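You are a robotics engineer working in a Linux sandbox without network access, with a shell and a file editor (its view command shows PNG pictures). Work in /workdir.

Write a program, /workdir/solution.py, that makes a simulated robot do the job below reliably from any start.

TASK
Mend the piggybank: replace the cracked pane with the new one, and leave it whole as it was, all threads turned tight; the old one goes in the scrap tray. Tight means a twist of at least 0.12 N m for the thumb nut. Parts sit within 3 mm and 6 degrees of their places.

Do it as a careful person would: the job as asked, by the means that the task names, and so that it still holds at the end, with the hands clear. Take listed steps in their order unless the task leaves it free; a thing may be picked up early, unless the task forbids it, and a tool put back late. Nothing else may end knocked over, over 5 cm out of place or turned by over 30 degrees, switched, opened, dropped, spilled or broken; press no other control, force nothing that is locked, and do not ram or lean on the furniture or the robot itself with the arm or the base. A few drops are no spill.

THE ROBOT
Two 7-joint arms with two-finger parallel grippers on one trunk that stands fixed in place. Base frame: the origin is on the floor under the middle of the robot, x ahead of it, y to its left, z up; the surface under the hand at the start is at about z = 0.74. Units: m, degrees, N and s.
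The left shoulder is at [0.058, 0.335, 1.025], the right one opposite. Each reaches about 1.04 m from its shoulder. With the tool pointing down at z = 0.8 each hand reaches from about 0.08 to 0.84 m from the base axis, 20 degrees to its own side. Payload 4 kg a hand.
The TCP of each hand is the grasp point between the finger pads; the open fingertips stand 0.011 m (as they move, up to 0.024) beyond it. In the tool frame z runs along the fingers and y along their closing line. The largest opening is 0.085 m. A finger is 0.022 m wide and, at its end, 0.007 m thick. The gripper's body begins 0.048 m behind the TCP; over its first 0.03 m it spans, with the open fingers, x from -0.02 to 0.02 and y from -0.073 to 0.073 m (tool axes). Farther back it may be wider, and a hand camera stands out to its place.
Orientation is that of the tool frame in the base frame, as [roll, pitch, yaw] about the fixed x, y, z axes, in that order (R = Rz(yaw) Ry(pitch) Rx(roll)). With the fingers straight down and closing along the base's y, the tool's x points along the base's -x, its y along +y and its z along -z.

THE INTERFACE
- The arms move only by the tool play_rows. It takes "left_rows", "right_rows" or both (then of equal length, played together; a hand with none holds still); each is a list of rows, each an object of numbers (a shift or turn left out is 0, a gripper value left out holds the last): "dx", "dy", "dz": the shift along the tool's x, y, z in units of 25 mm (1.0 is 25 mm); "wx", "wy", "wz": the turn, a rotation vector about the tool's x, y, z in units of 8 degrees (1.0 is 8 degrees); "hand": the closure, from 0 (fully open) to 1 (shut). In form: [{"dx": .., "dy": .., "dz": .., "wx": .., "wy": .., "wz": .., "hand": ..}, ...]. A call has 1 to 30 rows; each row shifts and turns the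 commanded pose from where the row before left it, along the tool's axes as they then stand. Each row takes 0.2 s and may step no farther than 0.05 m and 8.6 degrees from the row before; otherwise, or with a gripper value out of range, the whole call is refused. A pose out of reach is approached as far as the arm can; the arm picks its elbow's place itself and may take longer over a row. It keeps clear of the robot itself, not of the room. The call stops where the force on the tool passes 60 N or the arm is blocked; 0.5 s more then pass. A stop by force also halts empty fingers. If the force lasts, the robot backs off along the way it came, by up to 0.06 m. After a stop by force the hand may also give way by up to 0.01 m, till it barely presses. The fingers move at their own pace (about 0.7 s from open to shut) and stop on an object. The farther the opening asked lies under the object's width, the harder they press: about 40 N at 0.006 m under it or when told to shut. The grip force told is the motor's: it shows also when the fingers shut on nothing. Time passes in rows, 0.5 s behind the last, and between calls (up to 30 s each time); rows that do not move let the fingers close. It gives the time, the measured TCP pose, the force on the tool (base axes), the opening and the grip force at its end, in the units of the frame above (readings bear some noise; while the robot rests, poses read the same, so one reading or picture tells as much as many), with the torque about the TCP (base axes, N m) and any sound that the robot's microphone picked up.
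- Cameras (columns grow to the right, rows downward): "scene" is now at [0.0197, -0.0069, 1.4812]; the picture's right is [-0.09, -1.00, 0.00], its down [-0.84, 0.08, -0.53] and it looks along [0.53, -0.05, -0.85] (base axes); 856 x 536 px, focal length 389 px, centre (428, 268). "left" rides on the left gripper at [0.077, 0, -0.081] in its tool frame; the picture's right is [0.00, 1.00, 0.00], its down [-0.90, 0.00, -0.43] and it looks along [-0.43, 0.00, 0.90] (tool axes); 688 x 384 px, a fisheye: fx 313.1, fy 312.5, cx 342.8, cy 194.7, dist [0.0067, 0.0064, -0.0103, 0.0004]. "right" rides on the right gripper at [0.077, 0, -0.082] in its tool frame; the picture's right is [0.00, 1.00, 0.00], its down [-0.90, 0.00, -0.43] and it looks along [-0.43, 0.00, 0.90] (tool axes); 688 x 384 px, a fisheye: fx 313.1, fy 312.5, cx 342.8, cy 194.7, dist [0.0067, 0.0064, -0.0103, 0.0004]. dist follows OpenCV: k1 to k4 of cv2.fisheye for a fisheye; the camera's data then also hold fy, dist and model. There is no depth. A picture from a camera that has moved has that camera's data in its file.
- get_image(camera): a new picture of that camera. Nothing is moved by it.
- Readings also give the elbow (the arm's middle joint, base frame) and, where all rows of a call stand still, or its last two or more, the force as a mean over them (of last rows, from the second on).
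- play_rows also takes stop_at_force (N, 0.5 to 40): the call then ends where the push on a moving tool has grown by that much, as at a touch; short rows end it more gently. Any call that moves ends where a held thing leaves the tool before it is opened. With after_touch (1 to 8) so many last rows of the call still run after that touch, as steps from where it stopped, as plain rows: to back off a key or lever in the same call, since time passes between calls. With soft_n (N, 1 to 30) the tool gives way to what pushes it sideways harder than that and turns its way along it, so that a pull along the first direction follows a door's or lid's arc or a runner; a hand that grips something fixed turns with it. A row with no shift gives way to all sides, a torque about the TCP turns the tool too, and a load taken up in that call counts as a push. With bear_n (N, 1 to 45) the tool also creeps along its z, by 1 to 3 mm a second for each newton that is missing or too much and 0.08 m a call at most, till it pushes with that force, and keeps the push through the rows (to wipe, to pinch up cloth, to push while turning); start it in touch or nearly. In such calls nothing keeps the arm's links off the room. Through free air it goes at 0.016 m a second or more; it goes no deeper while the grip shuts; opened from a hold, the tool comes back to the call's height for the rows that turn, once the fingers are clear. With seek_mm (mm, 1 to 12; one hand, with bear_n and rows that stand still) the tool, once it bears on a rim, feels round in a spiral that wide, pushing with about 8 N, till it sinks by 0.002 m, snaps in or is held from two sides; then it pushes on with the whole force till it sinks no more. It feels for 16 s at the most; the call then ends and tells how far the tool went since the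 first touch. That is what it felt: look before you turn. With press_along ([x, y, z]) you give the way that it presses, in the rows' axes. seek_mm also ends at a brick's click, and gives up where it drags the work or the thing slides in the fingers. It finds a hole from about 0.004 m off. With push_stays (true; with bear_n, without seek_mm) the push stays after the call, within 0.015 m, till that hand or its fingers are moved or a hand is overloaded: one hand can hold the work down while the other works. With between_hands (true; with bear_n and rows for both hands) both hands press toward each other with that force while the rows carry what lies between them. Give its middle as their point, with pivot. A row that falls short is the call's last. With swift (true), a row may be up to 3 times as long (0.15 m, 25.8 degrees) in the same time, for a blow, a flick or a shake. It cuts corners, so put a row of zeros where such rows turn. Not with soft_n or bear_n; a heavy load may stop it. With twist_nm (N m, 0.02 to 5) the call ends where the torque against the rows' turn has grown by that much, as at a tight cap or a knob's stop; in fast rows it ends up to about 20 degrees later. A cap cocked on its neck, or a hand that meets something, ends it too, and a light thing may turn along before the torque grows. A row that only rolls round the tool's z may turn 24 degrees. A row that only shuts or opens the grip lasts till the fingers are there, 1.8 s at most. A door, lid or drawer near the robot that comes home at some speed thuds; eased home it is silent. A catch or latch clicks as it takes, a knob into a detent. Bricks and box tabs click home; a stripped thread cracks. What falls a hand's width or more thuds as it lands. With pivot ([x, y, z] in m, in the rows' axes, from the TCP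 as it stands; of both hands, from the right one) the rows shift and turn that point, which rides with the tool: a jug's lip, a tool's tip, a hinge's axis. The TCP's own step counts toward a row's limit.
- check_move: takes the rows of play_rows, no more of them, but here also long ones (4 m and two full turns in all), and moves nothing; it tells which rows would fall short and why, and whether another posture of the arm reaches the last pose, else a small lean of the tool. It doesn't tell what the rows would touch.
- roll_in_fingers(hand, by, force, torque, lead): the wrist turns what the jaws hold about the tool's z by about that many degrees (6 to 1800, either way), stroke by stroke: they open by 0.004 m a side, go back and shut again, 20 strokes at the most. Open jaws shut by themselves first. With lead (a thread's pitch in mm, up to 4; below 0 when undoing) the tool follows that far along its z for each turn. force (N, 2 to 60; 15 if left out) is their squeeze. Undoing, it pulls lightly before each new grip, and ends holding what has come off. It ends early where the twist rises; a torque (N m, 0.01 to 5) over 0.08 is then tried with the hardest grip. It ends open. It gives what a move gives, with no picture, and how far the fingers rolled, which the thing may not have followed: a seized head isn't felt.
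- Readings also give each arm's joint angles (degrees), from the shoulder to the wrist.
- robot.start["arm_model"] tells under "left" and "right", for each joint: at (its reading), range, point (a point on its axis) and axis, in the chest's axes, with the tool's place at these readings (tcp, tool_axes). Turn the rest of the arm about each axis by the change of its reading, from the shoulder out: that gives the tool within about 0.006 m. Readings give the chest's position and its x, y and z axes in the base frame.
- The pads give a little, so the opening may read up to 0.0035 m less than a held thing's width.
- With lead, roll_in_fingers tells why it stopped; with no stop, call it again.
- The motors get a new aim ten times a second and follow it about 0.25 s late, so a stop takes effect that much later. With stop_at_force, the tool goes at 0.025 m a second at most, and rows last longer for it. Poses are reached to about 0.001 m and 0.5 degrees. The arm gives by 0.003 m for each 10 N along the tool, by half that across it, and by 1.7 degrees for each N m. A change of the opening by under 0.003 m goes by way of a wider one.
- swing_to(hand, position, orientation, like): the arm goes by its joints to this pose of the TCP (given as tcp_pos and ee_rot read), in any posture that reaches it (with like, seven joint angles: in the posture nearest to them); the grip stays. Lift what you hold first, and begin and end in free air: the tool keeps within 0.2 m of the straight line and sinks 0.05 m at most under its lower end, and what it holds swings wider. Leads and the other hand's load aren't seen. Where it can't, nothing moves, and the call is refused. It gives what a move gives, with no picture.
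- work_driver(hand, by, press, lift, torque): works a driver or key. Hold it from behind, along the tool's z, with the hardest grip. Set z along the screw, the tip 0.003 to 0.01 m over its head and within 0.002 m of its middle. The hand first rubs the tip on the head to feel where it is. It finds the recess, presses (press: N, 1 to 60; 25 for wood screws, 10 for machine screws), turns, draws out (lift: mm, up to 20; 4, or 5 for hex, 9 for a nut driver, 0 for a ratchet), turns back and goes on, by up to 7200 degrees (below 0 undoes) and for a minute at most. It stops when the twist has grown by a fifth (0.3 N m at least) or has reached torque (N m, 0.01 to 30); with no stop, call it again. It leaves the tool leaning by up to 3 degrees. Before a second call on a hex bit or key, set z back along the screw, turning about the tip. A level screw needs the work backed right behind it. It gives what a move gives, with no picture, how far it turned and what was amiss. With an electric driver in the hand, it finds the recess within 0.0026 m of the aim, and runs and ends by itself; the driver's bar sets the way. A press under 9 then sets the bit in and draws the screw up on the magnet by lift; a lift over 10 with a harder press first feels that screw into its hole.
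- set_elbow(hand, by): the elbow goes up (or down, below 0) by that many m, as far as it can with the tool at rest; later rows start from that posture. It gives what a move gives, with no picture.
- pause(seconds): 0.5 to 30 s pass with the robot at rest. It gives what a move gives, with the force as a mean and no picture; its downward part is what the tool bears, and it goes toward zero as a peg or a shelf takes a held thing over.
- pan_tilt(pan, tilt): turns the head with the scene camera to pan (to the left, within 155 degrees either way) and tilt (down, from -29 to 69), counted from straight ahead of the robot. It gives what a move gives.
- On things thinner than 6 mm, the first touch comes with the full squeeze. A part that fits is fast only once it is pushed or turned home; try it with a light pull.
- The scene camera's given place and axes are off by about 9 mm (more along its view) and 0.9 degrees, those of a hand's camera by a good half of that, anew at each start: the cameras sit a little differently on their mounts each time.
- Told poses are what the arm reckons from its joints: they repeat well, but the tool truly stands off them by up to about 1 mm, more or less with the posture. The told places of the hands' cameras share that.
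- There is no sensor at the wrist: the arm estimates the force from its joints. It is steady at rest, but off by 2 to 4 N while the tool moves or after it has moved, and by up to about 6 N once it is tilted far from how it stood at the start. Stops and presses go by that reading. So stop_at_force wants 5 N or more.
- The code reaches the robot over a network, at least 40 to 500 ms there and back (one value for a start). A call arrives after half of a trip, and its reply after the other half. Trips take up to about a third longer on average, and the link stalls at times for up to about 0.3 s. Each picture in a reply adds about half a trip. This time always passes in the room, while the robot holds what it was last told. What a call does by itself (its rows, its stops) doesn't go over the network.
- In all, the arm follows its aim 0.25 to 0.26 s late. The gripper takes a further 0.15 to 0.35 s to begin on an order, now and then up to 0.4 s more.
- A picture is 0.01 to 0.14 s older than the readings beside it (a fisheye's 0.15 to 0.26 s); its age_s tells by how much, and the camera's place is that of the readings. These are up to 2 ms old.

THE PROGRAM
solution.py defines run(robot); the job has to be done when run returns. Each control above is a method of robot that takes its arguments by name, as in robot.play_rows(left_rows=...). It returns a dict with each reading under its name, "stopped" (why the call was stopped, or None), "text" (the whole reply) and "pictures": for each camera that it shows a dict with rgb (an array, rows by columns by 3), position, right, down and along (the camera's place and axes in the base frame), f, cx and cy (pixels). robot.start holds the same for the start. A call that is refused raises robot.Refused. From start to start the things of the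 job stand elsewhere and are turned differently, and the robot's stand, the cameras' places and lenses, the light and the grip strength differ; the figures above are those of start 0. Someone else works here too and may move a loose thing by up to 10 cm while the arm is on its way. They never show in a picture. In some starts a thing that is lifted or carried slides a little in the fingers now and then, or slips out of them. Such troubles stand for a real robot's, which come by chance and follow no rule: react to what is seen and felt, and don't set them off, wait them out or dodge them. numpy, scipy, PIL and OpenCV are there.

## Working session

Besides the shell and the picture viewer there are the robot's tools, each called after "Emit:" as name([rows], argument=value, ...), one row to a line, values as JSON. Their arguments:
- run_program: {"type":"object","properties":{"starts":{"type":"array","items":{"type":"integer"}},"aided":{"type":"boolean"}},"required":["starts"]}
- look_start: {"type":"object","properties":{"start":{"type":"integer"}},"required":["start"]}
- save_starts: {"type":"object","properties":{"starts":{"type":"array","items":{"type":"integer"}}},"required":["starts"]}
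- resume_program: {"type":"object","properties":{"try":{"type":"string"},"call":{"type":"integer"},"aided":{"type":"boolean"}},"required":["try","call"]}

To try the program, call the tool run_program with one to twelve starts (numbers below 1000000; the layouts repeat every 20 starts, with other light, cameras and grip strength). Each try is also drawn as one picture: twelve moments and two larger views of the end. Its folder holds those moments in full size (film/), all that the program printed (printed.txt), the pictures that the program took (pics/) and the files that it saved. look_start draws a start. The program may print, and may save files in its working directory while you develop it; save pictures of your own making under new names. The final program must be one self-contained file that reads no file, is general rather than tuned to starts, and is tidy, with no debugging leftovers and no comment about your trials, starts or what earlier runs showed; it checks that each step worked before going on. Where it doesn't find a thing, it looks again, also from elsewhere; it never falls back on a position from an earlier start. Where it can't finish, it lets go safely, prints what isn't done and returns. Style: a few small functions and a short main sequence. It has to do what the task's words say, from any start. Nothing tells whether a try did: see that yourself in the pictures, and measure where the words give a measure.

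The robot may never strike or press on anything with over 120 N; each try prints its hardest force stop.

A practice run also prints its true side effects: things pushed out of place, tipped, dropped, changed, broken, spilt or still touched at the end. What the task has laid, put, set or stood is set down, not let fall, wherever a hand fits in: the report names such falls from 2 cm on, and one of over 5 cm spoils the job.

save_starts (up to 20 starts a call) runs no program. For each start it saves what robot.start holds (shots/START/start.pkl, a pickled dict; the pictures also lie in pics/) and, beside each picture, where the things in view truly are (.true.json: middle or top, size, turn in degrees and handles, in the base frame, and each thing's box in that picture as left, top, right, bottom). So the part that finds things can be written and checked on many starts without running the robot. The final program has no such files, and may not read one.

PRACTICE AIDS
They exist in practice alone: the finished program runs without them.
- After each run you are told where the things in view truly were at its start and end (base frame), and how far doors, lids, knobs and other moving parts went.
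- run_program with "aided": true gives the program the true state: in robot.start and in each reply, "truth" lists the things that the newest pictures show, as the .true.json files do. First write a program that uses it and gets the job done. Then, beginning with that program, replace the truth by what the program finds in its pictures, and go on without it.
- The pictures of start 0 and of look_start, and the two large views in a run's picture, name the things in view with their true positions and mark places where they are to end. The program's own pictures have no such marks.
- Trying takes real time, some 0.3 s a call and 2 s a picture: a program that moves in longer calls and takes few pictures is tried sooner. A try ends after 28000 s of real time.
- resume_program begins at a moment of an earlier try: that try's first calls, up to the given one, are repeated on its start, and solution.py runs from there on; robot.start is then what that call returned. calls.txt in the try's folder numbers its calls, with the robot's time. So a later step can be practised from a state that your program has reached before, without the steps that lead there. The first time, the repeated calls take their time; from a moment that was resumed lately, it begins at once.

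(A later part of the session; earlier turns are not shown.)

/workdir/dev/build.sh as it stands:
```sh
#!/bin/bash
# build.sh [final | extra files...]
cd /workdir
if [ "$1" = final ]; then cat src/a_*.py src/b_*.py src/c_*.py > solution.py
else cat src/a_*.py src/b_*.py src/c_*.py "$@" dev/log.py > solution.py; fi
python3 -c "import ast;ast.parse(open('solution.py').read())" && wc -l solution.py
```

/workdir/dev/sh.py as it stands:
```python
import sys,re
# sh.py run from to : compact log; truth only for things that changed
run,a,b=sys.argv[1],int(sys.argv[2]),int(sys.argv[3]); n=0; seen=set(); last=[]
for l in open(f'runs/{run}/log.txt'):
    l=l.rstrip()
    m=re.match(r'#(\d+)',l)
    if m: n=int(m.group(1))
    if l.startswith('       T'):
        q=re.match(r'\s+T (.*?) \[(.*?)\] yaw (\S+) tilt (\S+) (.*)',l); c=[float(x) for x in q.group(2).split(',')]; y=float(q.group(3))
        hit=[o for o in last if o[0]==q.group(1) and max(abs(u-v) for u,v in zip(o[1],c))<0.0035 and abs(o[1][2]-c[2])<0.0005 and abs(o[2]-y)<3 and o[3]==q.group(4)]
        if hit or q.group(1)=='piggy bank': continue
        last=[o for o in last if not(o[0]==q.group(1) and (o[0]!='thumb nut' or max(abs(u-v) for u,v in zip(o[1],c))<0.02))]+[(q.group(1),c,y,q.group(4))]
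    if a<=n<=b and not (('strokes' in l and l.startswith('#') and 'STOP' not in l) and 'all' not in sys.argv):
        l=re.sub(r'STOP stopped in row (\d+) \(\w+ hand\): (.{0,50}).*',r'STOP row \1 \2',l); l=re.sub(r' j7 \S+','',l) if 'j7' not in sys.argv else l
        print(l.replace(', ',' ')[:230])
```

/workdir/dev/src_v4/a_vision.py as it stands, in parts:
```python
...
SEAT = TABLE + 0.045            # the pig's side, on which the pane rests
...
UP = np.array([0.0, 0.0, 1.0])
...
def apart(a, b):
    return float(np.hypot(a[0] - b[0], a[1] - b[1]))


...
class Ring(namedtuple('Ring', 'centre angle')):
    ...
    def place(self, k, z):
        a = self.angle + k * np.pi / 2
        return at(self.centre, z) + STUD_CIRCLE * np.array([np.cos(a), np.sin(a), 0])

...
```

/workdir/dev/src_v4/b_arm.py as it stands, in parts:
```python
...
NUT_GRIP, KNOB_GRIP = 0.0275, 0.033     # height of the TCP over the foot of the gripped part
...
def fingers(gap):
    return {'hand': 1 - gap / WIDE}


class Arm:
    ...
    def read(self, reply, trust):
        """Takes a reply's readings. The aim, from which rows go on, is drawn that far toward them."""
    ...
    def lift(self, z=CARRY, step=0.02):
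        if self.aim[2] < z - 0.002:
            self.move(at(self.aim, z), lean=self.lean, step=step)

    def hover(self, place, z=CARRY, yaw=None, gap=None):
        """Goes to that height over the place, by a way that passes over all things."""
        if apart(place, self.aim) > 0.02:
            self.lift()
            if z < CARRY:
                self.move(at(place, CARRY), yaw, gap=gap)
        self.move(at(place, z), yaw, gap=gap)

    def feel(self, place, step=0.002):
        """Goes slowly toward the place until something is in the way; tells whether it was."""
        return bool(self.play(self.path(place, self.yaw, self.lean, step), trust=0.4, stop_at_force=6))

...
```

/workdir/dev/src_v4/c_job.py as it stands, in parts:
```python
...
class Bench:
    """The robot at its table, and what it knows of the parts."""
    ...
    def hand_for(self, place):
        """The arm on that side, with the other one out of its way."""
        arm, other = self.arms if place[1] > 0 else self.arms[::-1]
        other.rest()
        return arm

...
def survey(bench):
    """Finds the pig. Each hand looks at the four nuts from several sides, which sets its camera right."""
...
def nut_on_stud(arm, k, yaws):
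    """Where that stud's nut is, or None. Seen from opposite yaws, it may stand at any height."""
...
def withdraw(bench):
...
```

```bash
cd /workdir && grep -l KEYS runs/*/log.txt; for r in $(grep -l KEYS runs/*/log.txt); do echo == $r; grep -E "roll_in_fingers|fingers rolled|strokes:|stopped:|T thumb nut" $r | sed -n '/lead.: 0.8/,$p' | cut -c1-230 | awk '/T thumb/{ if ($0 !~ /0.796|0.797/) next} {print}' | head -70; done | head -150
```

```text
runs/010_start0/log.txt
runs/010_start18/log.txt
runs/010_start4/log.txt
== runs/010_start0/log.txt
#189 roll roll_in_fingers {'force': 40, 'by': 360, 'lead': 0.8, 'torque': 0.1} t=467.6 l [0.5131, 0.0366, 0.8183] [179.5, -0.3, 144.9] F [0.34, -1.8, -1.06] Tz 0.04 gap 0.0307 0.1 j7 148.3 
       | fingers rolled: 360.0
       | strokes: 3
KEYS ['stopped', 'text', 'clock', 'chest position', 'chest axes', 'head pan, tilt', 'fingers rolled', 'strokes', 'truth', 'pictures']
       T thumb nut [0.589, -0.039, 0.796] yaw -90.0 tilt 0 [0.789, 0.804]
       T thumb nut [0.589, 0.037, 0.796] yaw -90.0 tilt 0 [0.789, 0.804]
       T thumb nut [0.513, 0.038, 0.796] yaw -173.0 tilt 0 [0.789, 0.804]
       T thumb nut [0.513, -0.039, 0.796] yaw -90.0 tilt 0 [0.789, 0.804]
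#192 roll roll_in_fingers {'force': 40, 'by': 360, 'lead': 0.8, 'torque': 0.12} t=486.3 l [0.5124, 0.0374, 0.8186] [179.8, 0.2, -52.3] F [0.21, -0.68, -1.31] Tz 0.08 gap 0.0307 0.0 j7 11.6 STOP the twist at the wrist rose to the t
       | fingers rolled: 2.0
       | strokes: 2
       | stopped: the twist at the wrist rose to the torque asked for
KEYS ['stopped', 'text', 'clock', 'chest position', 'chest axes', 'head pan, tilt', 'fingers rolled', 'strokes', 'truth', 'pictures']
       T thumb nut [0.589, -0.04, 0.796] yaw -90.0 tilt 0 [0.789, 0.804]
       T thumb nut [0.589, 0.037, 0.796] yaw -90.0 tilt 0 [0.789, 0.804]
       T thumb nut [0.513, 0.037, 0.796] yaw 167.0 tilt 0 [0.789, 0.804]
       T thumb nut [0.512, -0.039, 0.796] yaw -90.0 tilt 0 [0.789, 0.804]
#195 roll roll_in_fingers {'force': 40, 'by': 360, 'lead': 0.8, 'torque': 0.2} t=500.3 l [0.5117, 0.0375, 0.8188] [-179.9, 0.0, -46.8] F [-0.09, -1.42, -0.95] Tz 0.11 gap 0.0288 0.0 j7 6.7 STOP the twist at the wrist rose to the t
       | fingers rolled: 2.0
       | strokes: 2
       | stopped: the twist at the wrist rose to the torque asked for
KEYS ['stopped', 'text', 'clock', 'chest position', 'chest axes', 'head pan, tilt', 'fingers rolled', 'strokes', 'truth', 'pictures']
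       T thumb nut [0.589, -0.039, 0.796] yaw -90.0 tilt 0 [0.789, 0.804]
       T thumb nut [0.588, 0.038, 0.796] yaw -90.0 tilt 0 [0.789, 0.804]
       T thumb nut [0.512, 0.037, 0.796] yaw 156.0 tilt 0 [0.789, 0.804]
       T thumb nut [0.513, -0.039, 0.796] yaw -90.0 tilt 0 [0.789, 0.804]
#198 roll roll_in_fingers {'force': 40, 'by': 360, 'lead': 0.8, 'torque': 0.2} t=514.1 l [0.5116, 0.0382, 0.8194] [-179.7, 0.2, -51.6] F [0.34, -0.93, 0.36] Tz 0.07 gap 0.0296 0.1 j7 10.6 STOP the twist at the wrist rose to the to
       | fingers rolled: 11.0
       | strokes: 2
       | stopped: the twist at the wrist rose to the torque asked for
KEYS ['stopped', 'text', 'clock', 'chest position', 'chest axes', 'head pan, tilt', 'fingers rolled', 'strokes', 'truth', 'pictures']
       T thumb nut [0.587, -0.039, 0.796] yaw -91.0 tilt 0 [0.789, 0.804]
       T thumb nut [0.588, 0.037, 0.796] yaw -91.0 tilt 0 [0.789, 0.804]
       T thumb nut [0.512, 0.038, 0.796] yaw 151.0 tilt 0 [0.789, 0.804]
       T thumb nut [0.511, -0.038, 0.796] yaw -91.0 tilt 0 [0.789, 0.804]
#201 roll roll_in_fingers {'force': 40, 'by': 360, 'lead': 0.8, 'torque': 0.3} t=528.1 l [0.5118, 0.0385, 0.8193] [-179.9, 0.0, -58.3] F [0.45, -0.1, -0.28] Tz -0.04 gap 0.0296 0.0 j7 16.2 STOP the twist at the wrist rose to the t
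       | fingers rolled: 21.0
       | strokes: 2
       | stopped: the twist at the wrist rose to the torque asked for
KEYS ['stopped', 'text', 'clock', 'chest position', 'chest axes', 'head pan, tilt', 'fingers rolled', 'strokes', 'truth', 'pictures']
       T thumb nut [0.588, -0.038, 0.796] yaw -90.0 tilt 0 [0.789, 0.804]
       T thumb nut [0.588, 0.038, 0.796] yaw -90.0 tilt 0 [0.789, 0.804]
       T thumb nut [0.512, 0.039, 0.796] yaw 145.0 tilt 0 [0.789, 0.804]
       T thumb nut [0.511, -0.037, 0.796] yaw -90.0 tilt 0 [0.789, 0.804]
#204 roll roll_in_fingers {'force': 40, 'by': 360, 'lead': 0.8, 'torque': 0.5} t=566.0 l [0.5125, 0.0382, 0.8198] [179.8, 0.2, 146.1] F [0.46, -1.18, -0.37] Tz 0.09 gap 0.0307 0.1 j7 148.4 
       | fingers rolled: 360.0
       | strokes: 5
KEYS ['stopped', 'text', 'clock', 'chest position', 'chest axes', 'head pan, tilt', 'fingers rolled', 'strokes', 'truth', 'pictures']
       T thumb nut [0.587, -0.039, 0.796] yaw -91.0 tilt 0 [0.789, 0.804]
       T thumb nut [0.588, 0.037, 0.796] yaw -91.0 tilt 0 [0.789, 0.804]
       T thumb nut [0.512, 0.039, 0.796] yaw 142.0 tilt 0 [0.789, 0.804]
       T thumb nut [0.511, -0.038, 0.796] yaw -91.0 tilt 0 [0.789, 0.804]
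#207 roll roll_in_fingers {'force': 40, 'by': 360, 'lead': 0.8, 'torque': 0.8} t=596.6 l [0.512, 0.0387, 0.8203] [-180.0, 0.3, 145.0] F [-0.09, -1.97, -0.87] Tz 0.05 gap 0.0307 0.1 j7 149.4 
       | fingers rolled: 360.0
       | strokes: 3
KEYS ['stopped', 'text', 'clock', 'chest position', 'chest axes', 'head pan, tilt', 'fingers rolled', 'strokes', 'truth', 'pictures']
       T thumb nut [0.587, -0.039, 0.796] yaw -91.0 tilt 0 [0.789, 0.804]
       T thumb nut [0.588, 0.037, 0.796] yaw -91.0 tilt 0 [0.789, 0.804]
       T thumb nut [0.512, 0.039, 0.796] yaw 140.0 tilt 0 [0.789, 0.804]
       T thumb nut [0.511, -0.038, 0.796] yaw -91.0 tilt 0 [0.789, 0.804]
#210 roll roll_in_fingers {'force': 40, 'by': 360, 'lead': 0.8, 'torque': 1.3} t=633.6 l [0.5114, 0.0391, 0.8208] [179.9, 0.1, -165.5] F [-0.13, -1.54, -1.77] Tz -0.17 gap 0.0304 0.1 j7 106.7 STOP it turns too hard, or the strokes
       | fingers rolled: 282.0
       | strokes: 4
       | stopped: it turns too hard, or the strokes slip, at about 0.59 N m
KEYS ['stopped', 'text', 'clock', 'chest position', 'chest axes', 'head pan, tilt', 'fingers rolled', 'strokes', 'truth', 'pictures']
       T thumb nut [0.587, -0.038, 0.796] yaw -91.0 tilt 0 [0.789, 0.804]
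       T thumb nut [0.588, 0.038, 0.796] yaw -91.0 tilt 0 [0.789, 0.804]
       T thumb nut [0.512, 0.04, 0.796] yaw 139.0 tilt 0 [0.789, 0.804]
       T thumb nut [0.511, -0.037, 0.796] yaw -91.0 tilt 0 [0.789, 0.804]
== runs/010_start18/log.txt
#188 roll roll_in_fingers {'force': 40, 'by': 360, 'lead': 0.8, 'torque': 0.1} t=486.3 r [0.6107, -0.0897, 0.8188] [179.9, 0.1, -5.3] F [1.86, 1.36, -0.34] Tz 0.07 gap 0.0307 0.0 j7 -29.1 
       | fingers rolled: 360.0
       | strokes: 3
KEYS ['stopped', 'text', 'clock', 'chest position', 'chest axes', 'head pan, tilt', 'fingers rolled', 'strokes', 'truth', 'pictures']
       T thumb nut [0.687, -0.089, 0.796] yaw -90.0 tilt 0 [0.789, 0.804]
       T thumb nut [0.687, -0.013, 0.796] yaw -90.0 tilt 0 [0.789, 0.804]
       T thumb nut [0.611, -0.013, 0.796] yaw -90.0 tilt 0 [0.789, 0.804]
       T thumb nut [0.611, -0.089, 0.796] yaw -8.0 tilt 0 [0.789, 0.804]
#191 roll roll_in_fingers {'force': 40, 'by': 360, 'lead': 0.8, 'torque': 0.12} t=505.3 r [0.6115, -0.0895, 0.8188] [-179.9, 0.0, 159.6] F [1.16, 1.62, -0.2] Tz 0.0 gap 0.0305 0.1 j7 114.6 STOP the twist at the wrist rose to the t
       | fingers rolled: 12.0
       | strokes: 2
       | stopped: the twist at the wrist rose to the torque asked for
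KEYS ['stopped', 'text', 'clock', 'chest position', 'chest axes', 'head pan, tilt', 'fingers rolled', 'strokes', 'truth', 'pictures']
       T thumb nut [0.687, -0.089, 0.796] yaw -90.0 tilt 0 [0.789, 0.804]
       T thumb nut [0.687, -0.013, 0.796] yaw -90.0 tilt 0 [0.789, 0.804]
       T thumb nut [0.611, -0.013, 0.796] yaw -90.0 tilt 0 [0.789, 0.804]
       T thumb nut [0.611, -0.089, 0.796] yaw -32.0 tilt 0 [0.789, 0.804]
#194 roll roll_in_fingers {'force': 40, 'by': 360, 'lead': 0.8, 'torque': 0.2} t=520.0 r [0.6107, -0.0886, 0.8186] [179.9, -0.1, 165.4] F [1.18, -0.01, 0.55] Tz 0.15 gap 0.0288 0.0 j7 119.8 STOP the twist at the wrist rose to the 
       | fingers rolled: 2.0
       | strokes: 2
       | stopped: the twist at the wrist rose to the torque asked for
KEYS ['stopped', 'text', 'clock', 'chest position', 'chest axes', 'head pan, tilt', 'fingers rolled', 'strokes', 'truth', 'pictures']
       T thumb nut [0.688, -0.089, 0.796] yaw -90.0 tilt 0 [0.789, 0.804]
       T thumb nut [0.688, -0.013, 0.796] yaw -90.0 tilt 0 [0.789, 0.804]
       T thumb nut [0.611, -0.013, 0.796] yaw -90.0 tilt 0 [0.789, 0.804]
       T thumb nut [0.611, -0.089, 0.796] yaw -37.0 tilt 0 [0.789, 0.804]
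#197 roll roll_in_fingers {'force': 40, 'by': 360, 'lead': 0.8, 'torque': 0.2} t=534.0 r [0.6115, -0.0893, 0.8192] [179.9, 0.1, 161.4] F [2.73, 0.33, 1.12] Tz 0.0 gap 0.0295 0.1 j7 116.4 STOP the twist at the wrist rose to the tor
       | fingers rolled: 2.0
       | strokes: 2
       | stopped: the twist at the wrist rose to the torque asked for
KEYS ['stopped', 'text', 'clock', 'chest position', 'chest axes', 'head pan, tilt', 'fingers rolled', 'strokes', 'truth', 'pictures']
       T thumb nut [0.687, -0.089, 0.796] yaw -90.0 tilt 0 [0.789, 0.804]
       T thumb nut [0.688, -0.013, 0.796] yaw -90.0 tilt 0 [0.789, 0.804]
       T thumb nut [0.611, -0.013, 0.796] yaw -90.0 tilt 0 [0.789, 0.804]
       T thumb nut [0.611, -0.089, 0.796] yaw -41.0 tilt 0 [0.789, 0.804]
#200 roll roll_in_fingers {'force': 40, 'by': 360, 'lead': 0.8, 'torque': 0.3} t=548.2 r [0.6115, -0.0892, 0.8187] [179.8, 0.1, 154.5] F [2.35, -0.11, 1.84] Tz 0.02 gap 0.0295 0.0 j7 110.5 STOP the twist at the wrist rose to the t
       | fingers rolled: 12.0
       | strokes: 2
       | stopped: the twist at the wrist rose to the torque asked for
KEYS ['stopped', 'text', 'clock', 'chest position', 'chest axes', 'head pan, tilt', 'fingers rolled', 'strokes', 'truth', 'pictures']
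       T thumb nut [0.688, -0.089, 0.796] yaw -90.0 tilt 0 [0.789, 0.804]
       T thumb nut [0.688, -0.013, 0.796] yaw -90.0 tilt 0 [0.789, 0.804]
       T thumb nut [0.612, -0.013, 0.796] yaw -90.0 tilt 0 [0.789, 0.804]
       T thumb nut [0.612, -0.089, 0.796] yaw -47.0 tilt 0 [0.789, 0.804]
#203 roll roll_in_fingers {'force': 40, 'by': 360, 'lead': 0.8, 'torque': 0.5} t=569.5 r [0.6107, -0.0888, 0.8177] [-179.7, -0.1, 100.2] F [2.02, 1.46, 0.79] Tz -0.04 gap 0.03 0.1 j7 63.4 STOP the twist at the wrist rose to the to
       | fingers rolled: 134.0
       | strokes: 3
       | stopped: the twist at the wrist rose to the torque asked for
KEYS ['stopped', 'text', 'clock', 'chest position', 'chest axes', 'head pan, tilt', 'fingers rolled', 'strokes', 'truth', 'pictures']
       T thumb nut [0.687, -0.09, 0.796] yaw -91.0 tilt 0 [0.789, 0.804]
       T thumb nut [0.688, -0.013, 0.796] yaw -91.0 tilt 0 [0.789, 0.804]
       T thumb nut [0.612, -0.012, 0.796] yaw -91.0 tilt 0 [0.789, 0.804]
       T thumb nut [0.611, -0.088, 0.796] yaw -52.0 tilt 0 [0.789, 0.804]
#206 roll roll_in_fingers {'force': 40, 'by': 360, 'lead': 0.8, 'torque': 0.8} t=601.7 r [0.6106, -0.0889, 0.8166] [180.0, 0.5, -4.4] F [0.53, -1.61, 0.12] Tz 0.04 gap 0.0307 0.1 j7 -26.3 
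       | fingers rolled: 360.0
       | strokes: 3
KEYS ['stopped', 'text', 'clock', 'chest position', 'chest axes', 'head pan, tilt', 'fingers rolled', 'strokes', 'truth', 'pictures']
       T thumb nut [0.687, -0.09, 0.796] yaw -91.0 tilt 0 [0.789, 0.804]
       T thumb nut [0.688, -0.013, 0.796] yaw -91.0 tilt 0 [0.789, 0.804]
       T thumb nut [0.612, -0.012, 0.796] yaw -91.0 tilt 0 [0.789, 0.804]
       T thumb nut [0.611, -0.088, 0.796] yaw -54.0 tilt 0 [0.789, 0.804]
#209 roll roll_in_fingers {'force': 40, 'by': 360, 'lead': 0.8, 'torque': 1.3} t=640.2 r [0.6102, -0.0885, 0.8159] [179.9, -0.2, -14.0] F [2.35, -0.01, 0.59] Tz -0.07 gap 0.0295 0.2 j7 -34.7 
       | fingers rolled: 360.0
       | strokes: 4
KEYS ['stopped', 'text', 'clock', 'chest position', 'chest axes', 'head pan, tilt', 'fingers rolled', 'strokes', 'truth', 'pictures']
       T thumb nut [0.687, -0.09, 0.796] yaw -91.0 tilt 0 [0.789, 0.804]
       T thumb nut [0.688, -0.013, 0.796] yaw -91.0 tilt 0 [0.789, 0.804]
       T thumb nut [0.612, -0.012, 0.796] yaw -91.0 tilt 0 [0.789, 0.804]
       T thumb nut [0.611, -0.088, 0.796] yaw -56.0 tilt 0 [0.789, 0.804]
== runs/010_start4/log.txt
#190 roll roll_in_fingers {'force': 40, 'by': 360, 'lead': 0.8, 'torque': 0.1} t=497.2 l [0.5612, 0.1401, 0.8177] [-179.8, 0.0, -172.7] F [1.46, -0.56, 0.04] Tz -0.04 gap 0.0308 0.1 j7 119.5 STOP the twist at the wrist rose to the
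       | fingers rolled: 158.0
       | strokes: 3
       | stopped: the twist at the wrist rose to the torque asked for
KEYS ['stopped', 'text', 'clock', 'chest position', 'chest axes', 'head pan, tilt', 'fingers rolled', 'strokes', 'truth', 'pictures']
       T thumb nut [0.637, 0.063, 0.796] yaw -90.0 tilt 0 [0.789, 0.804]
       T thumb nut [0.637, 0.139, 0.796] yaw -90.0 tilt 0 [0.789, 0.804]
       T thumb nut [0.561, 0.14, 0.796] yaw -14.0 tilt 0 [0.789, 0.804]
       T thumb nut [0.561, 0.063, 0.796] yaw -90.0 tilt 0 [0.789, 0.804]
```

```bash
cd /workdir && python3 dev/sh.py 019_start39 28 52 | cut -c1-260
```

```text
#28 feel  {'stop_at_force': 6} t=1162.2 r [0.59 -0.0136 0.8165] [-180.0 0.4 -165.2] F [-2.3 0.7 2.0] Tz -0.01 gap 0.036 0.1
#29  PIC 012 right
#30 move   t=1164.2 r [0.59 -0.014 0.8167] [-180.0 0.0 175.0] F [-0.3 1.4 1.2] Tz 0.03 gap 0.036 0.2
#31 roll roll_in_fingers {'force': 40 'by': 90 'lead': 0.8 'torque': 0.12} t=1176.9 r [0.5897 -0.0134 0.8166] [179.9 -0.1 164.6] F [-0.81 0.06 2.85] Tz -0.06 gap 0.0296 0.1 STOP the twist at the wrist rose to the torque asked for
       | fingers rolled: 2.0
       | strokes: 2
       | stopped: the twist at the wrist rose to the torque asked for
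#32  PIC 013 right
#33 move   t=1178.7 r [0.5898 -0.0133 0.8168] [179.9 0.0 174.8] F [-0.8 0.8 1.9] Tz -0.05 gap 0.0296 0.0
#34 roll roll_in_fingers {'force': 40 'by': 90 'lead': 0.8 'torque': 0.16} t=1191.5 r [0.5898 -0.0128 0.8167] [179.8 0.0 163.0] F [-1.93 0.87 0.69] Tz -0.13 gap 0.0296 0.0 STOP the twist at the wrist rose to the torque asked for
       | fingers rolled: 11.0
       | strokes: 2
       | stopped: the twist at the wrist rose to the torque asked for
#35  PIC 014 right
#36 move   t=1193.2 r [0.5894 -0.013 0.8168] [-179.7 0.0 175.1] F [-2.5 1.8 0.4] Tz 0.0 gap 0.0296 0.0
#37 roll roll_in_fingers {'force': 40 'by': 90 'lead': 0.8 'torque': 0.2} t=1205.8 r [0.5896 -0.0131 0.8168] [-179.9 0.1 157.9] F [0.81 1.16 0.49] Tz 0.16 gap 0.0296 0.1 STOP the twist at the wrist rose to the torque asked for
       | fingers rolled: 12.0
       | strokes: 2
       | stopped: the twist at the wrist rose to the torque asked for
#38  PIC 015 right
       T thumb nut [0.588 -0.012 0.796] yaw -134.0 tilt 0 [0.789 0.804]
#39 move   t=1207.7 r [0.5897 -0.0129 0.8169] [180.0 0.1 175.0] F [-1.5 -0.1 2.6] Tz -0.04 gap 0.0296 0.0
#40 roll roll_in_fingers {'force': 40 'by': 90 'lead': 0.8 'torque': 0.25} t=1220.6 r [0.5894 -0.0132 0.8168] [-180.0 0.2 151.6] F [-1.95 1.53 1.8] Tz -0.02 gap 0.0308 0.0 STOP the twist at the wrist rose to the torque asked for
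       | fingers rolled: 11.0
       | strokes: 2
       | stopped: the twist at the wrist rose to the torque asked for
#41  PIC 016 right
       T thumb nut [0.588 -0.012 0.796] yaw -139.0 tilt 0 [0.789 0.804]
#42 move   t=1222.8 r [0.589 -0.0136 0.8166] [-180.0 -0.2 175.1] F [-0.9 -1.4 0.8] Tz -0.12 gap 0.0308 0.0
#43 roll roll_in_fingers {'force': 40 'by': 90 'lead': 0.8 'torque': 0.35} t=1236.1 r [0.5886 -0.0131 0.8166] [180.0 -0.2 149.1] F [-0.33 0.47 1.33] Tz -0.03 gap 0.0308 0.1 STOP the twist at the wrist rose to the torque asked for
       | fingers rolled: 22.0
       | strokes: 2
       | stopped: the twist at the wrist rose to the torque asked for
#44  PIC 017 right
#45 move   t=1238.3 r [0.5889 -0.0133 0.8166] [179.9 -0.2 174.8] F [-0.6 0.7 -0.5] Tz 0.03 gap 0.0308 0.1
#46 roll roll_in_fingers {'force': 40 'by': 90 'lead': 0.8 'torque': 0.5} t=1246.8 r [0.5886 -0.0133 0.8161] [-179.9 -0.1 84.7] F [-0.54 0.16 0.51] Tz 0.03 gap 0.0308 0.2
       | fingers rolled: 90.0
       | strokes: 2
#47  PIC 018 right
       T thumb nut [0.588 -0.013 0.796] yaw -142.0 tilt 0 [0.789 0.804]
#48 lift.move   t=1248.7 r [0.5883 -0.0129 0.8502] [-179.9 -0.1 84.6] F [-0.2 -1.4 2.5] Tz -0.12 gap 0.0308 0.0
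#49 nut_on_stud.hover.move   t=1252.6 r [0.513 -0.0136 0.8498] [-179.8 0.2 -164.6] F [0.0 0.0 1.1] Tz 0.02 gap 0.036 0.1
#50 nut_on_stud.look PIC 019 right
    > find [0.5132 -0.0137 0.7890] NUT 0.0080 => [0.5134 -0.0124 0.7890] score 0.93
#51 hover.move   t=1254.2 r [0.5131 -0.0125 0.85] [-179.8 0.2 -164.7] F [-1.1 0.2 1.7] Tz 0.07 gap 0.036 0.0
#52 feel  {'stop_at_force': 6} t=1256.3 r [0.5135 -0.0125 0.8159] [-179.8 0.1 -164.6] F [1.2 0.7 1.9] Tz 0.01 gap 0.036 0.1
```

```bash
cd /workdir && cat > dev/e7.py <<'E'


# experiment: at which squeeze (friction-limited twist) does each nut begin to turn farther?
def run(robot):
    b = Bench(robot)
    if robot.start['clock'] > 100:
        b.sightings = lambda *a: iter([np.array([0.551, -0.051])])
    survey(b)
    def _yaw(arm, nut):
        t = [t for t in robot.get_image(camera=arm.side)['truth'] if t['name'] == 'thumb nut' and 'centre' in t]
        me = min(t, key=lambda t: apart(t['centre'], nut))
        return me['yaw']
    for k in range(4):
        arm = b.hand_for(b.left.studs.place(k, SEAT))
        nut = nut_on_stud(arm, k, [arm.high_yaw - 20])
        arm.hover(nut)
        arm.feel(nut + NUT_GRIP * UP, step=0.005)
        print('nut', k, 'yaw', _yaw(arm, nut))
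        for under in (0.0008, 0.0012, 0.0016, 0.002, 0.0025, 0.003, 0.004, 0.005, 0.019):
            rows = lambda r: robot.play_rows(**{arm.side + '_rows': r})
            a = rows([fingers(0.02 - under), {}, {}, {}])
            tz = [rows([{'wz': 0.25}] * 5 + [{}, {}])[arm.side + '_ft_torque'][2] for _ in range(4)]
            c = rows([fingers(0.03), {}, {}, {}])
            rows([{'wz': -0.5}] * 10)
            print('   grip %.1f N gap %.4f  Tz before %.2f turning %s open %.2f  yaw %s' % (a[arm.side + '_grip_force'], a[arm.side + '_finger_gap'], a[arm.side + '_ft_torque'][2], tz, c[arm.side + '_ft_torque'][2], _yaw(arm, nut)))
        arm.read(robot.pause(seconds=0.5), 1)
        arm.lift()
    withdraw(b)
E
dev/build.sh dev/e7.py
```

```text
985 solution.py
```

Emit:
resume_program(try="017_start39", call=266, aided=true)

```text
start 39: the program ran to its end; ended at 1779 s after 345 calls; force stops 0; side effects: none; picture: runs/020_start39/film.png
truly, at the start (base frame, m): new pane middle [0.565, 0.176, 0.752], turned -69.0 degrees; thumb nut middle [0.588, -0.088, 0.796], turned -90.0 degrees; thumb nut middle [0.588, -0.012, 0.796], turned -90.0 degrees; thumb nut middle [0.512, -0.012, 0.796], turned -90.0 degrees; thumb nut middle [0.512, -0.088, 0.796], turned -90.0 degrees; cracked pane middle [0.55, -0.05, 0.797], turned -90.0 degrees; pig scrap top [0.481, -0.354, 0.744], turned -116.0 degrees; scrap tray middle [0.481, -0.354, 0.754], turned -116.0 degrees; piggy bank middle [0.552, -0.035, 0.773], turned -90.0 degrees
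truly, at the end (base frame, m): new pane middle [0.55, -0.051, 0.797], turned -91.0 degrees; thumb nut middle [0.587, -0.09, 0.796], turned -141.0 degrees; thumb nut middle [0.511, -0.089, 0.796], turned -140.0 degrees; thumb nut middle [0.588, -0.013, 0.796], turned -141.0 degrees; thumb nut middle [0.512, -0.012, 0.796], turned -154.0 degrees; cracked pane middle [0.482, -0.355, 0.756], turned -89.0 degrees; pig scrap top [0.481, -0.354, 0.744], turned -116.0 degrees; scrap tray middle [0.481, -0.354, 0.754], turned -116.0 degrees; half moon block middle [0.625, 0.69, 0.769], turned -81.0 degrees
 before 0.09 turning [-0.08, 0.06, -0.09, 0.0] open -0.05  yaw -148.0
   grip 8.0 N gap 0.0196  Tz before 0.11 turning [-0.01, 0.08, 0.06, -0.03] open -0.06  yaw -148.0
   grip 8.5 N gap 0.0196  Tz before 0.04 turning [-0.01, 0.03, -0.05, 0.04] open 0.02  yaw -148.0
   grip 11.5 N gap 0.0196  Tz before -0.06 turning [0.07, -0.08, -0.07, 0.15] open 0.11  yaw -148.0
   grip 20.1 N gap 0.0196  Tz before -0.03 turning [-0.18, 0.09, -0.18, 0.03] open -0.05  yaw -149.0
   grip 23.7 N gap 0.0196  Tz before 0.01 turning [0.07, -0.08, -0.14, -0.01] open -0.12  yaw -150.0
   grip 40.6 N gap 0.0196  Tz before 0.03 turning [0.15, -0.09, 0.11, 0.23] open -0.03  yaw -154.0
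nut 2 yaw -130.0
   grip 2.7 N gap 0.0196  Tz before -0.17 turning [-0.04, 0.08, 0.0, -0.08] open -0.03  yaw -130.0
   grip 3.3 N gap 0.0196  Tz before 0.06 turning [-0.05, -0.08, -0.06, 0.07] open 0.02  yaw -130.0
   grip 4.6 N gap 0.0196  Tz before -0.14 turning [-0.03, -0.06, 0.07, -0.05] open -0.10  yaw -130.0
   grip 7.0 N gap 0.0196  Tz before -0.08 turning [-0.05, -0.06, -0.1, -0.02] open -0.01  yaw -130.0
   grip 7.7 N gap 0.0196  Tz before 0.06 turning [-0.13, -0.01, -0.02, 0.09] open 0.09  yaw -130.0
   grip 12.2 N gap 0.0196  Tz before -0.07 turning [0.0, 0.07, 0.05, 0.07] open 0.02  yaw -130.0
   grip 19.3 N gap 0.0196  Tz before -0.08 turning [-0.25, 0.03, 0.05, 0.04] open -0.01  yaw -131.0
   grip 23.2 N gap 0.0196  Tz before -0.20 turning [-0.12, 0.16, 0.19, 0.08] open -0.06  yaw -131.0
   grip 41.3 N gap 0.0196  Tz before -0.04 turning [-0.28, 0.09, 0.26, 0.17] open 0.02  yaw -141.0
nut 3 yaw -131.0
   grip 3.4 N gap 0.0196  Tz before -0.07 turning [-0.03, -0.08, 0.14, 0.04] open 0.01  yaw -131.0
   grip 3.3 N gap 0.0196  Tz before -0.04 turning [0.06, -0.05, -0.04, -0.1] open -0.14  yaw -131.0
   grip 5.0 N gap 0.0196  Tz before -0.10 turning [-0.1, 0.01, 0.0, -0.08] open -0.10  yaw -130.0
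   grip 6.7 N gap 0.0196  Tz before -0.06 turning [-0.13, -0.03, -0.01, -0.05] open -0.03  yaw -130.0
   grip 6.9 N gap 0.0196  Tz before -0.04 turning [0.01, -0.02, -0.02, 0.05] open -0.06  yaw -130.0
   grip 11.3 N gap 0.0196  Tz before -0.02 turning [-0.06, -0.01, -0.04, 0.01] open -0.02  yaw -130.0
   grip 19.7 N gap 0.0196  Tz before -0.08 turning [-0.09, 0.06, -0.04, -0.08] open -0.11  yaw -131.0
   grip 23.9 N gap 0.0196  Tz before -0.03 turning [-0.07, 0.05, 0.05, -0.06] open -0.12  yaw -131.0
   grip 40.6 N gap 0.0196  Tz before -0.10 turning [-0.18, 0.29, 0.24, 0.34] open 0.04  yaw -141.0
```

Emit:
run_program(starts=[39], aided=true)

```text
start 39: the program ran to its end; ended at 670 s after 348 calls; force stops 0; side effects: none; picture: runs/021_start39/film.png
truly, at the start (base frame, m): new pane middle [0.565, 0.176, 0.752], turned -69.0 degrees; thumb nut middle [0.588, -0.088, 0.796], turned -90.0 degrees; thumb nut middle [0.588, -0.012, 0.796], turned -90.0 degrees; thumb nut middle [0.512, -0.012, 0.796], turned -90.0 degrees; thumb nut middle [0.512, -0.088, 0.796], turned -90.0 degrees; cracked pane middle [0.55, -0.05, 0.797], turned -90.0 degrees; pig scrap top [0.481, -0.354, 0.744], turned -116.0 degrees; scrap tray middle [0.481, -0.354, 0.754], turned -116.0 degrees; piggy bank middle [0.552, -0.035, 0.773], turned -90.0 degrees
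truly, at the end (base frame, m): new pane middle [0.565, 0.176, 0.752], turned -69.0 degrees; thumb nut middle [0.587, -0.089, 0.796], turned -119.0 degrees; thumb nut middle [0.589, -0.013, 0.796], turned -118.0 degrees; thumb nut middle [0.512, -0.012, 0.796], turned -119.0 degrees; thumb nut middle [0.511, -0.088, 0.796], turned -119.0 degrees; cracked pane middle [0.55, -0.05, 0.797], turned -91.0 degrees; pig scrap top [0.481, -0.354, 0.744], turned -116.0 degrees; scrap tray middle [0.481, -0.354, 0.754], turned -116.0 degrees; half moon block middle [0.625, 0.69, 0.769], turned -81.0 degrees
gap 0.0200  Tz before -0.08 turning [-0.09, -0.04, -0.06, -0.03] open -0.07  yaw -93.0
   grip 11.4 N gap 0.0200  Tz before -0.04 turning [-0.07, 0.0, -0.05, -0.01] open -0.08  yaw -93.0
   grip 11.6 N gap 0.0200  Tz before -0.03 turning [-0.01, -0.01, 0.06, 0.08] open 0.08  yaw -95.0
   grip 15.5 N gap 0.0200  Tz before 0.05 turning [-0.03, 0.04, 0.01, -0.09] open -0.04  yaw -99.0
   grip 19.8 N gap 0.0200  Tz before -0.08 turning [-0.18, -0.02, 0.02, 0.09] open 0.07  yaw -104.0
   grip 23.9 N gap 0.0196  Tz before -0.12 turning [-0.1, -0.09, 0.0, 0.15] open -0.05  yaw -110.0
   grip 41.2 N gap 0.0192  Tz before 0.13 turning [0.18, 0.26, -0.06, -0.21] open -0.11  yaw -119.0
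nut 2 yaw -91.0
   grip 2.9 N gap 0.0200  Tz before 0.03 turning [-0.06, -0.01, 0.03, -0.14] open -0.12  yaw -91.0
   grip 3.6 N gap 0.0200  Tz before -0.05 turning [-0.15, -0.09, 0.18, -0.03] open -0.04  yaw -91.0
   grip 8.3 N gap 0.0200  Tz before -0.02 turning [-0.17, -0.03, -0.02, -0.09] open -0.11  yaw -93.0
   grip 8.2 N gap 0.0200  Tz before -0.17 turning [0.0, -0.07, -0.11, 0.0] open -0.10  yaw -93.0
   grip 11.5 N gap 0.0200  Tz before 0.06 turning [-0.03, 0.06, -0.09, 0.06] open 0.11  yaw -95.0
   grip 15.1 N gap 0.0200  Tz before 0.00 turning [-0.11, 0.0, 0.07, 0.02] open -0.06  yaw -100.0
   grip 19.7 N gap 0.0200  Tz before -0.09 turning [-0.05, -0.11, 0.07, 0.05] open -0.01  yaw -105.0
   grip 23.7 N gap 0.0196  Tz before -0.05 turning [0.05, 0.05, -0.07, 0.04] open -0.05  yaw -110.0
   grip 40.4 N gap 0.0192  Tz before -0.02 turning [0.2, 0.11, 0.02, -0.16] open -0.17  yaw -119.0
nut 3 yaw -91.0
   grip 2.7 N gap 0.0200  Tz before 0.03 turning [-0.1, 0.04, 0.0, 0.03] open 0.02  yaw -91.0
   grip 3.6 N gap 0.0200  Tz before -0.01 turning [0.04, -0.03, 0.02, -0.15] open -0.06  yaw -91.0
   grip 8.0 N gap 0.0200  Tz before -0.11 turning [-0.02, -0.06, -0.11, 0.04] open -0.04  yaw -93.0
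   grip 11.1 N gap 0.0200  Tz before 0.00 turning [-0.09, -0.04, 0.07, 0.08] open 0.09  yaw -93.0
   grip 11.6 N gap 0.0200  Tz before 0.13 turning [-0.13, -0.04, -0.02, -0.04] open 0.01  yaw -97.0
   grip 14.8 N gap 0.0200  Tz before -0.04 turning [0.08, -0.03, 0.03, -0.03] open -0.16  yaw -101.0
   grip 19.3 N gap 0.0200  Tz before -0.01 turning [0.02, -0.25, 0.03, 0.08] open -0.07  yaw -107.0
   grip 23.3 N gap 0.0196  Tz before -0.02 turning [0.14, 0.01, -0.14, 0.09] open 0.00  yaw -110.0
   grip 40.9 N gap 0.0192  Tz before -0.05 turning [0.03, -0.06, 0.08, -0.15] open 0.00  yaw -119.0
```

```bash
cd /workdir && dev/build.sh final && cmp solution.py dev/final_v4.py && md5sum solution.py
```

```text
875 solution.py
c567e5bb6d90cdba4d3476e293bcaf18  solution.py
```

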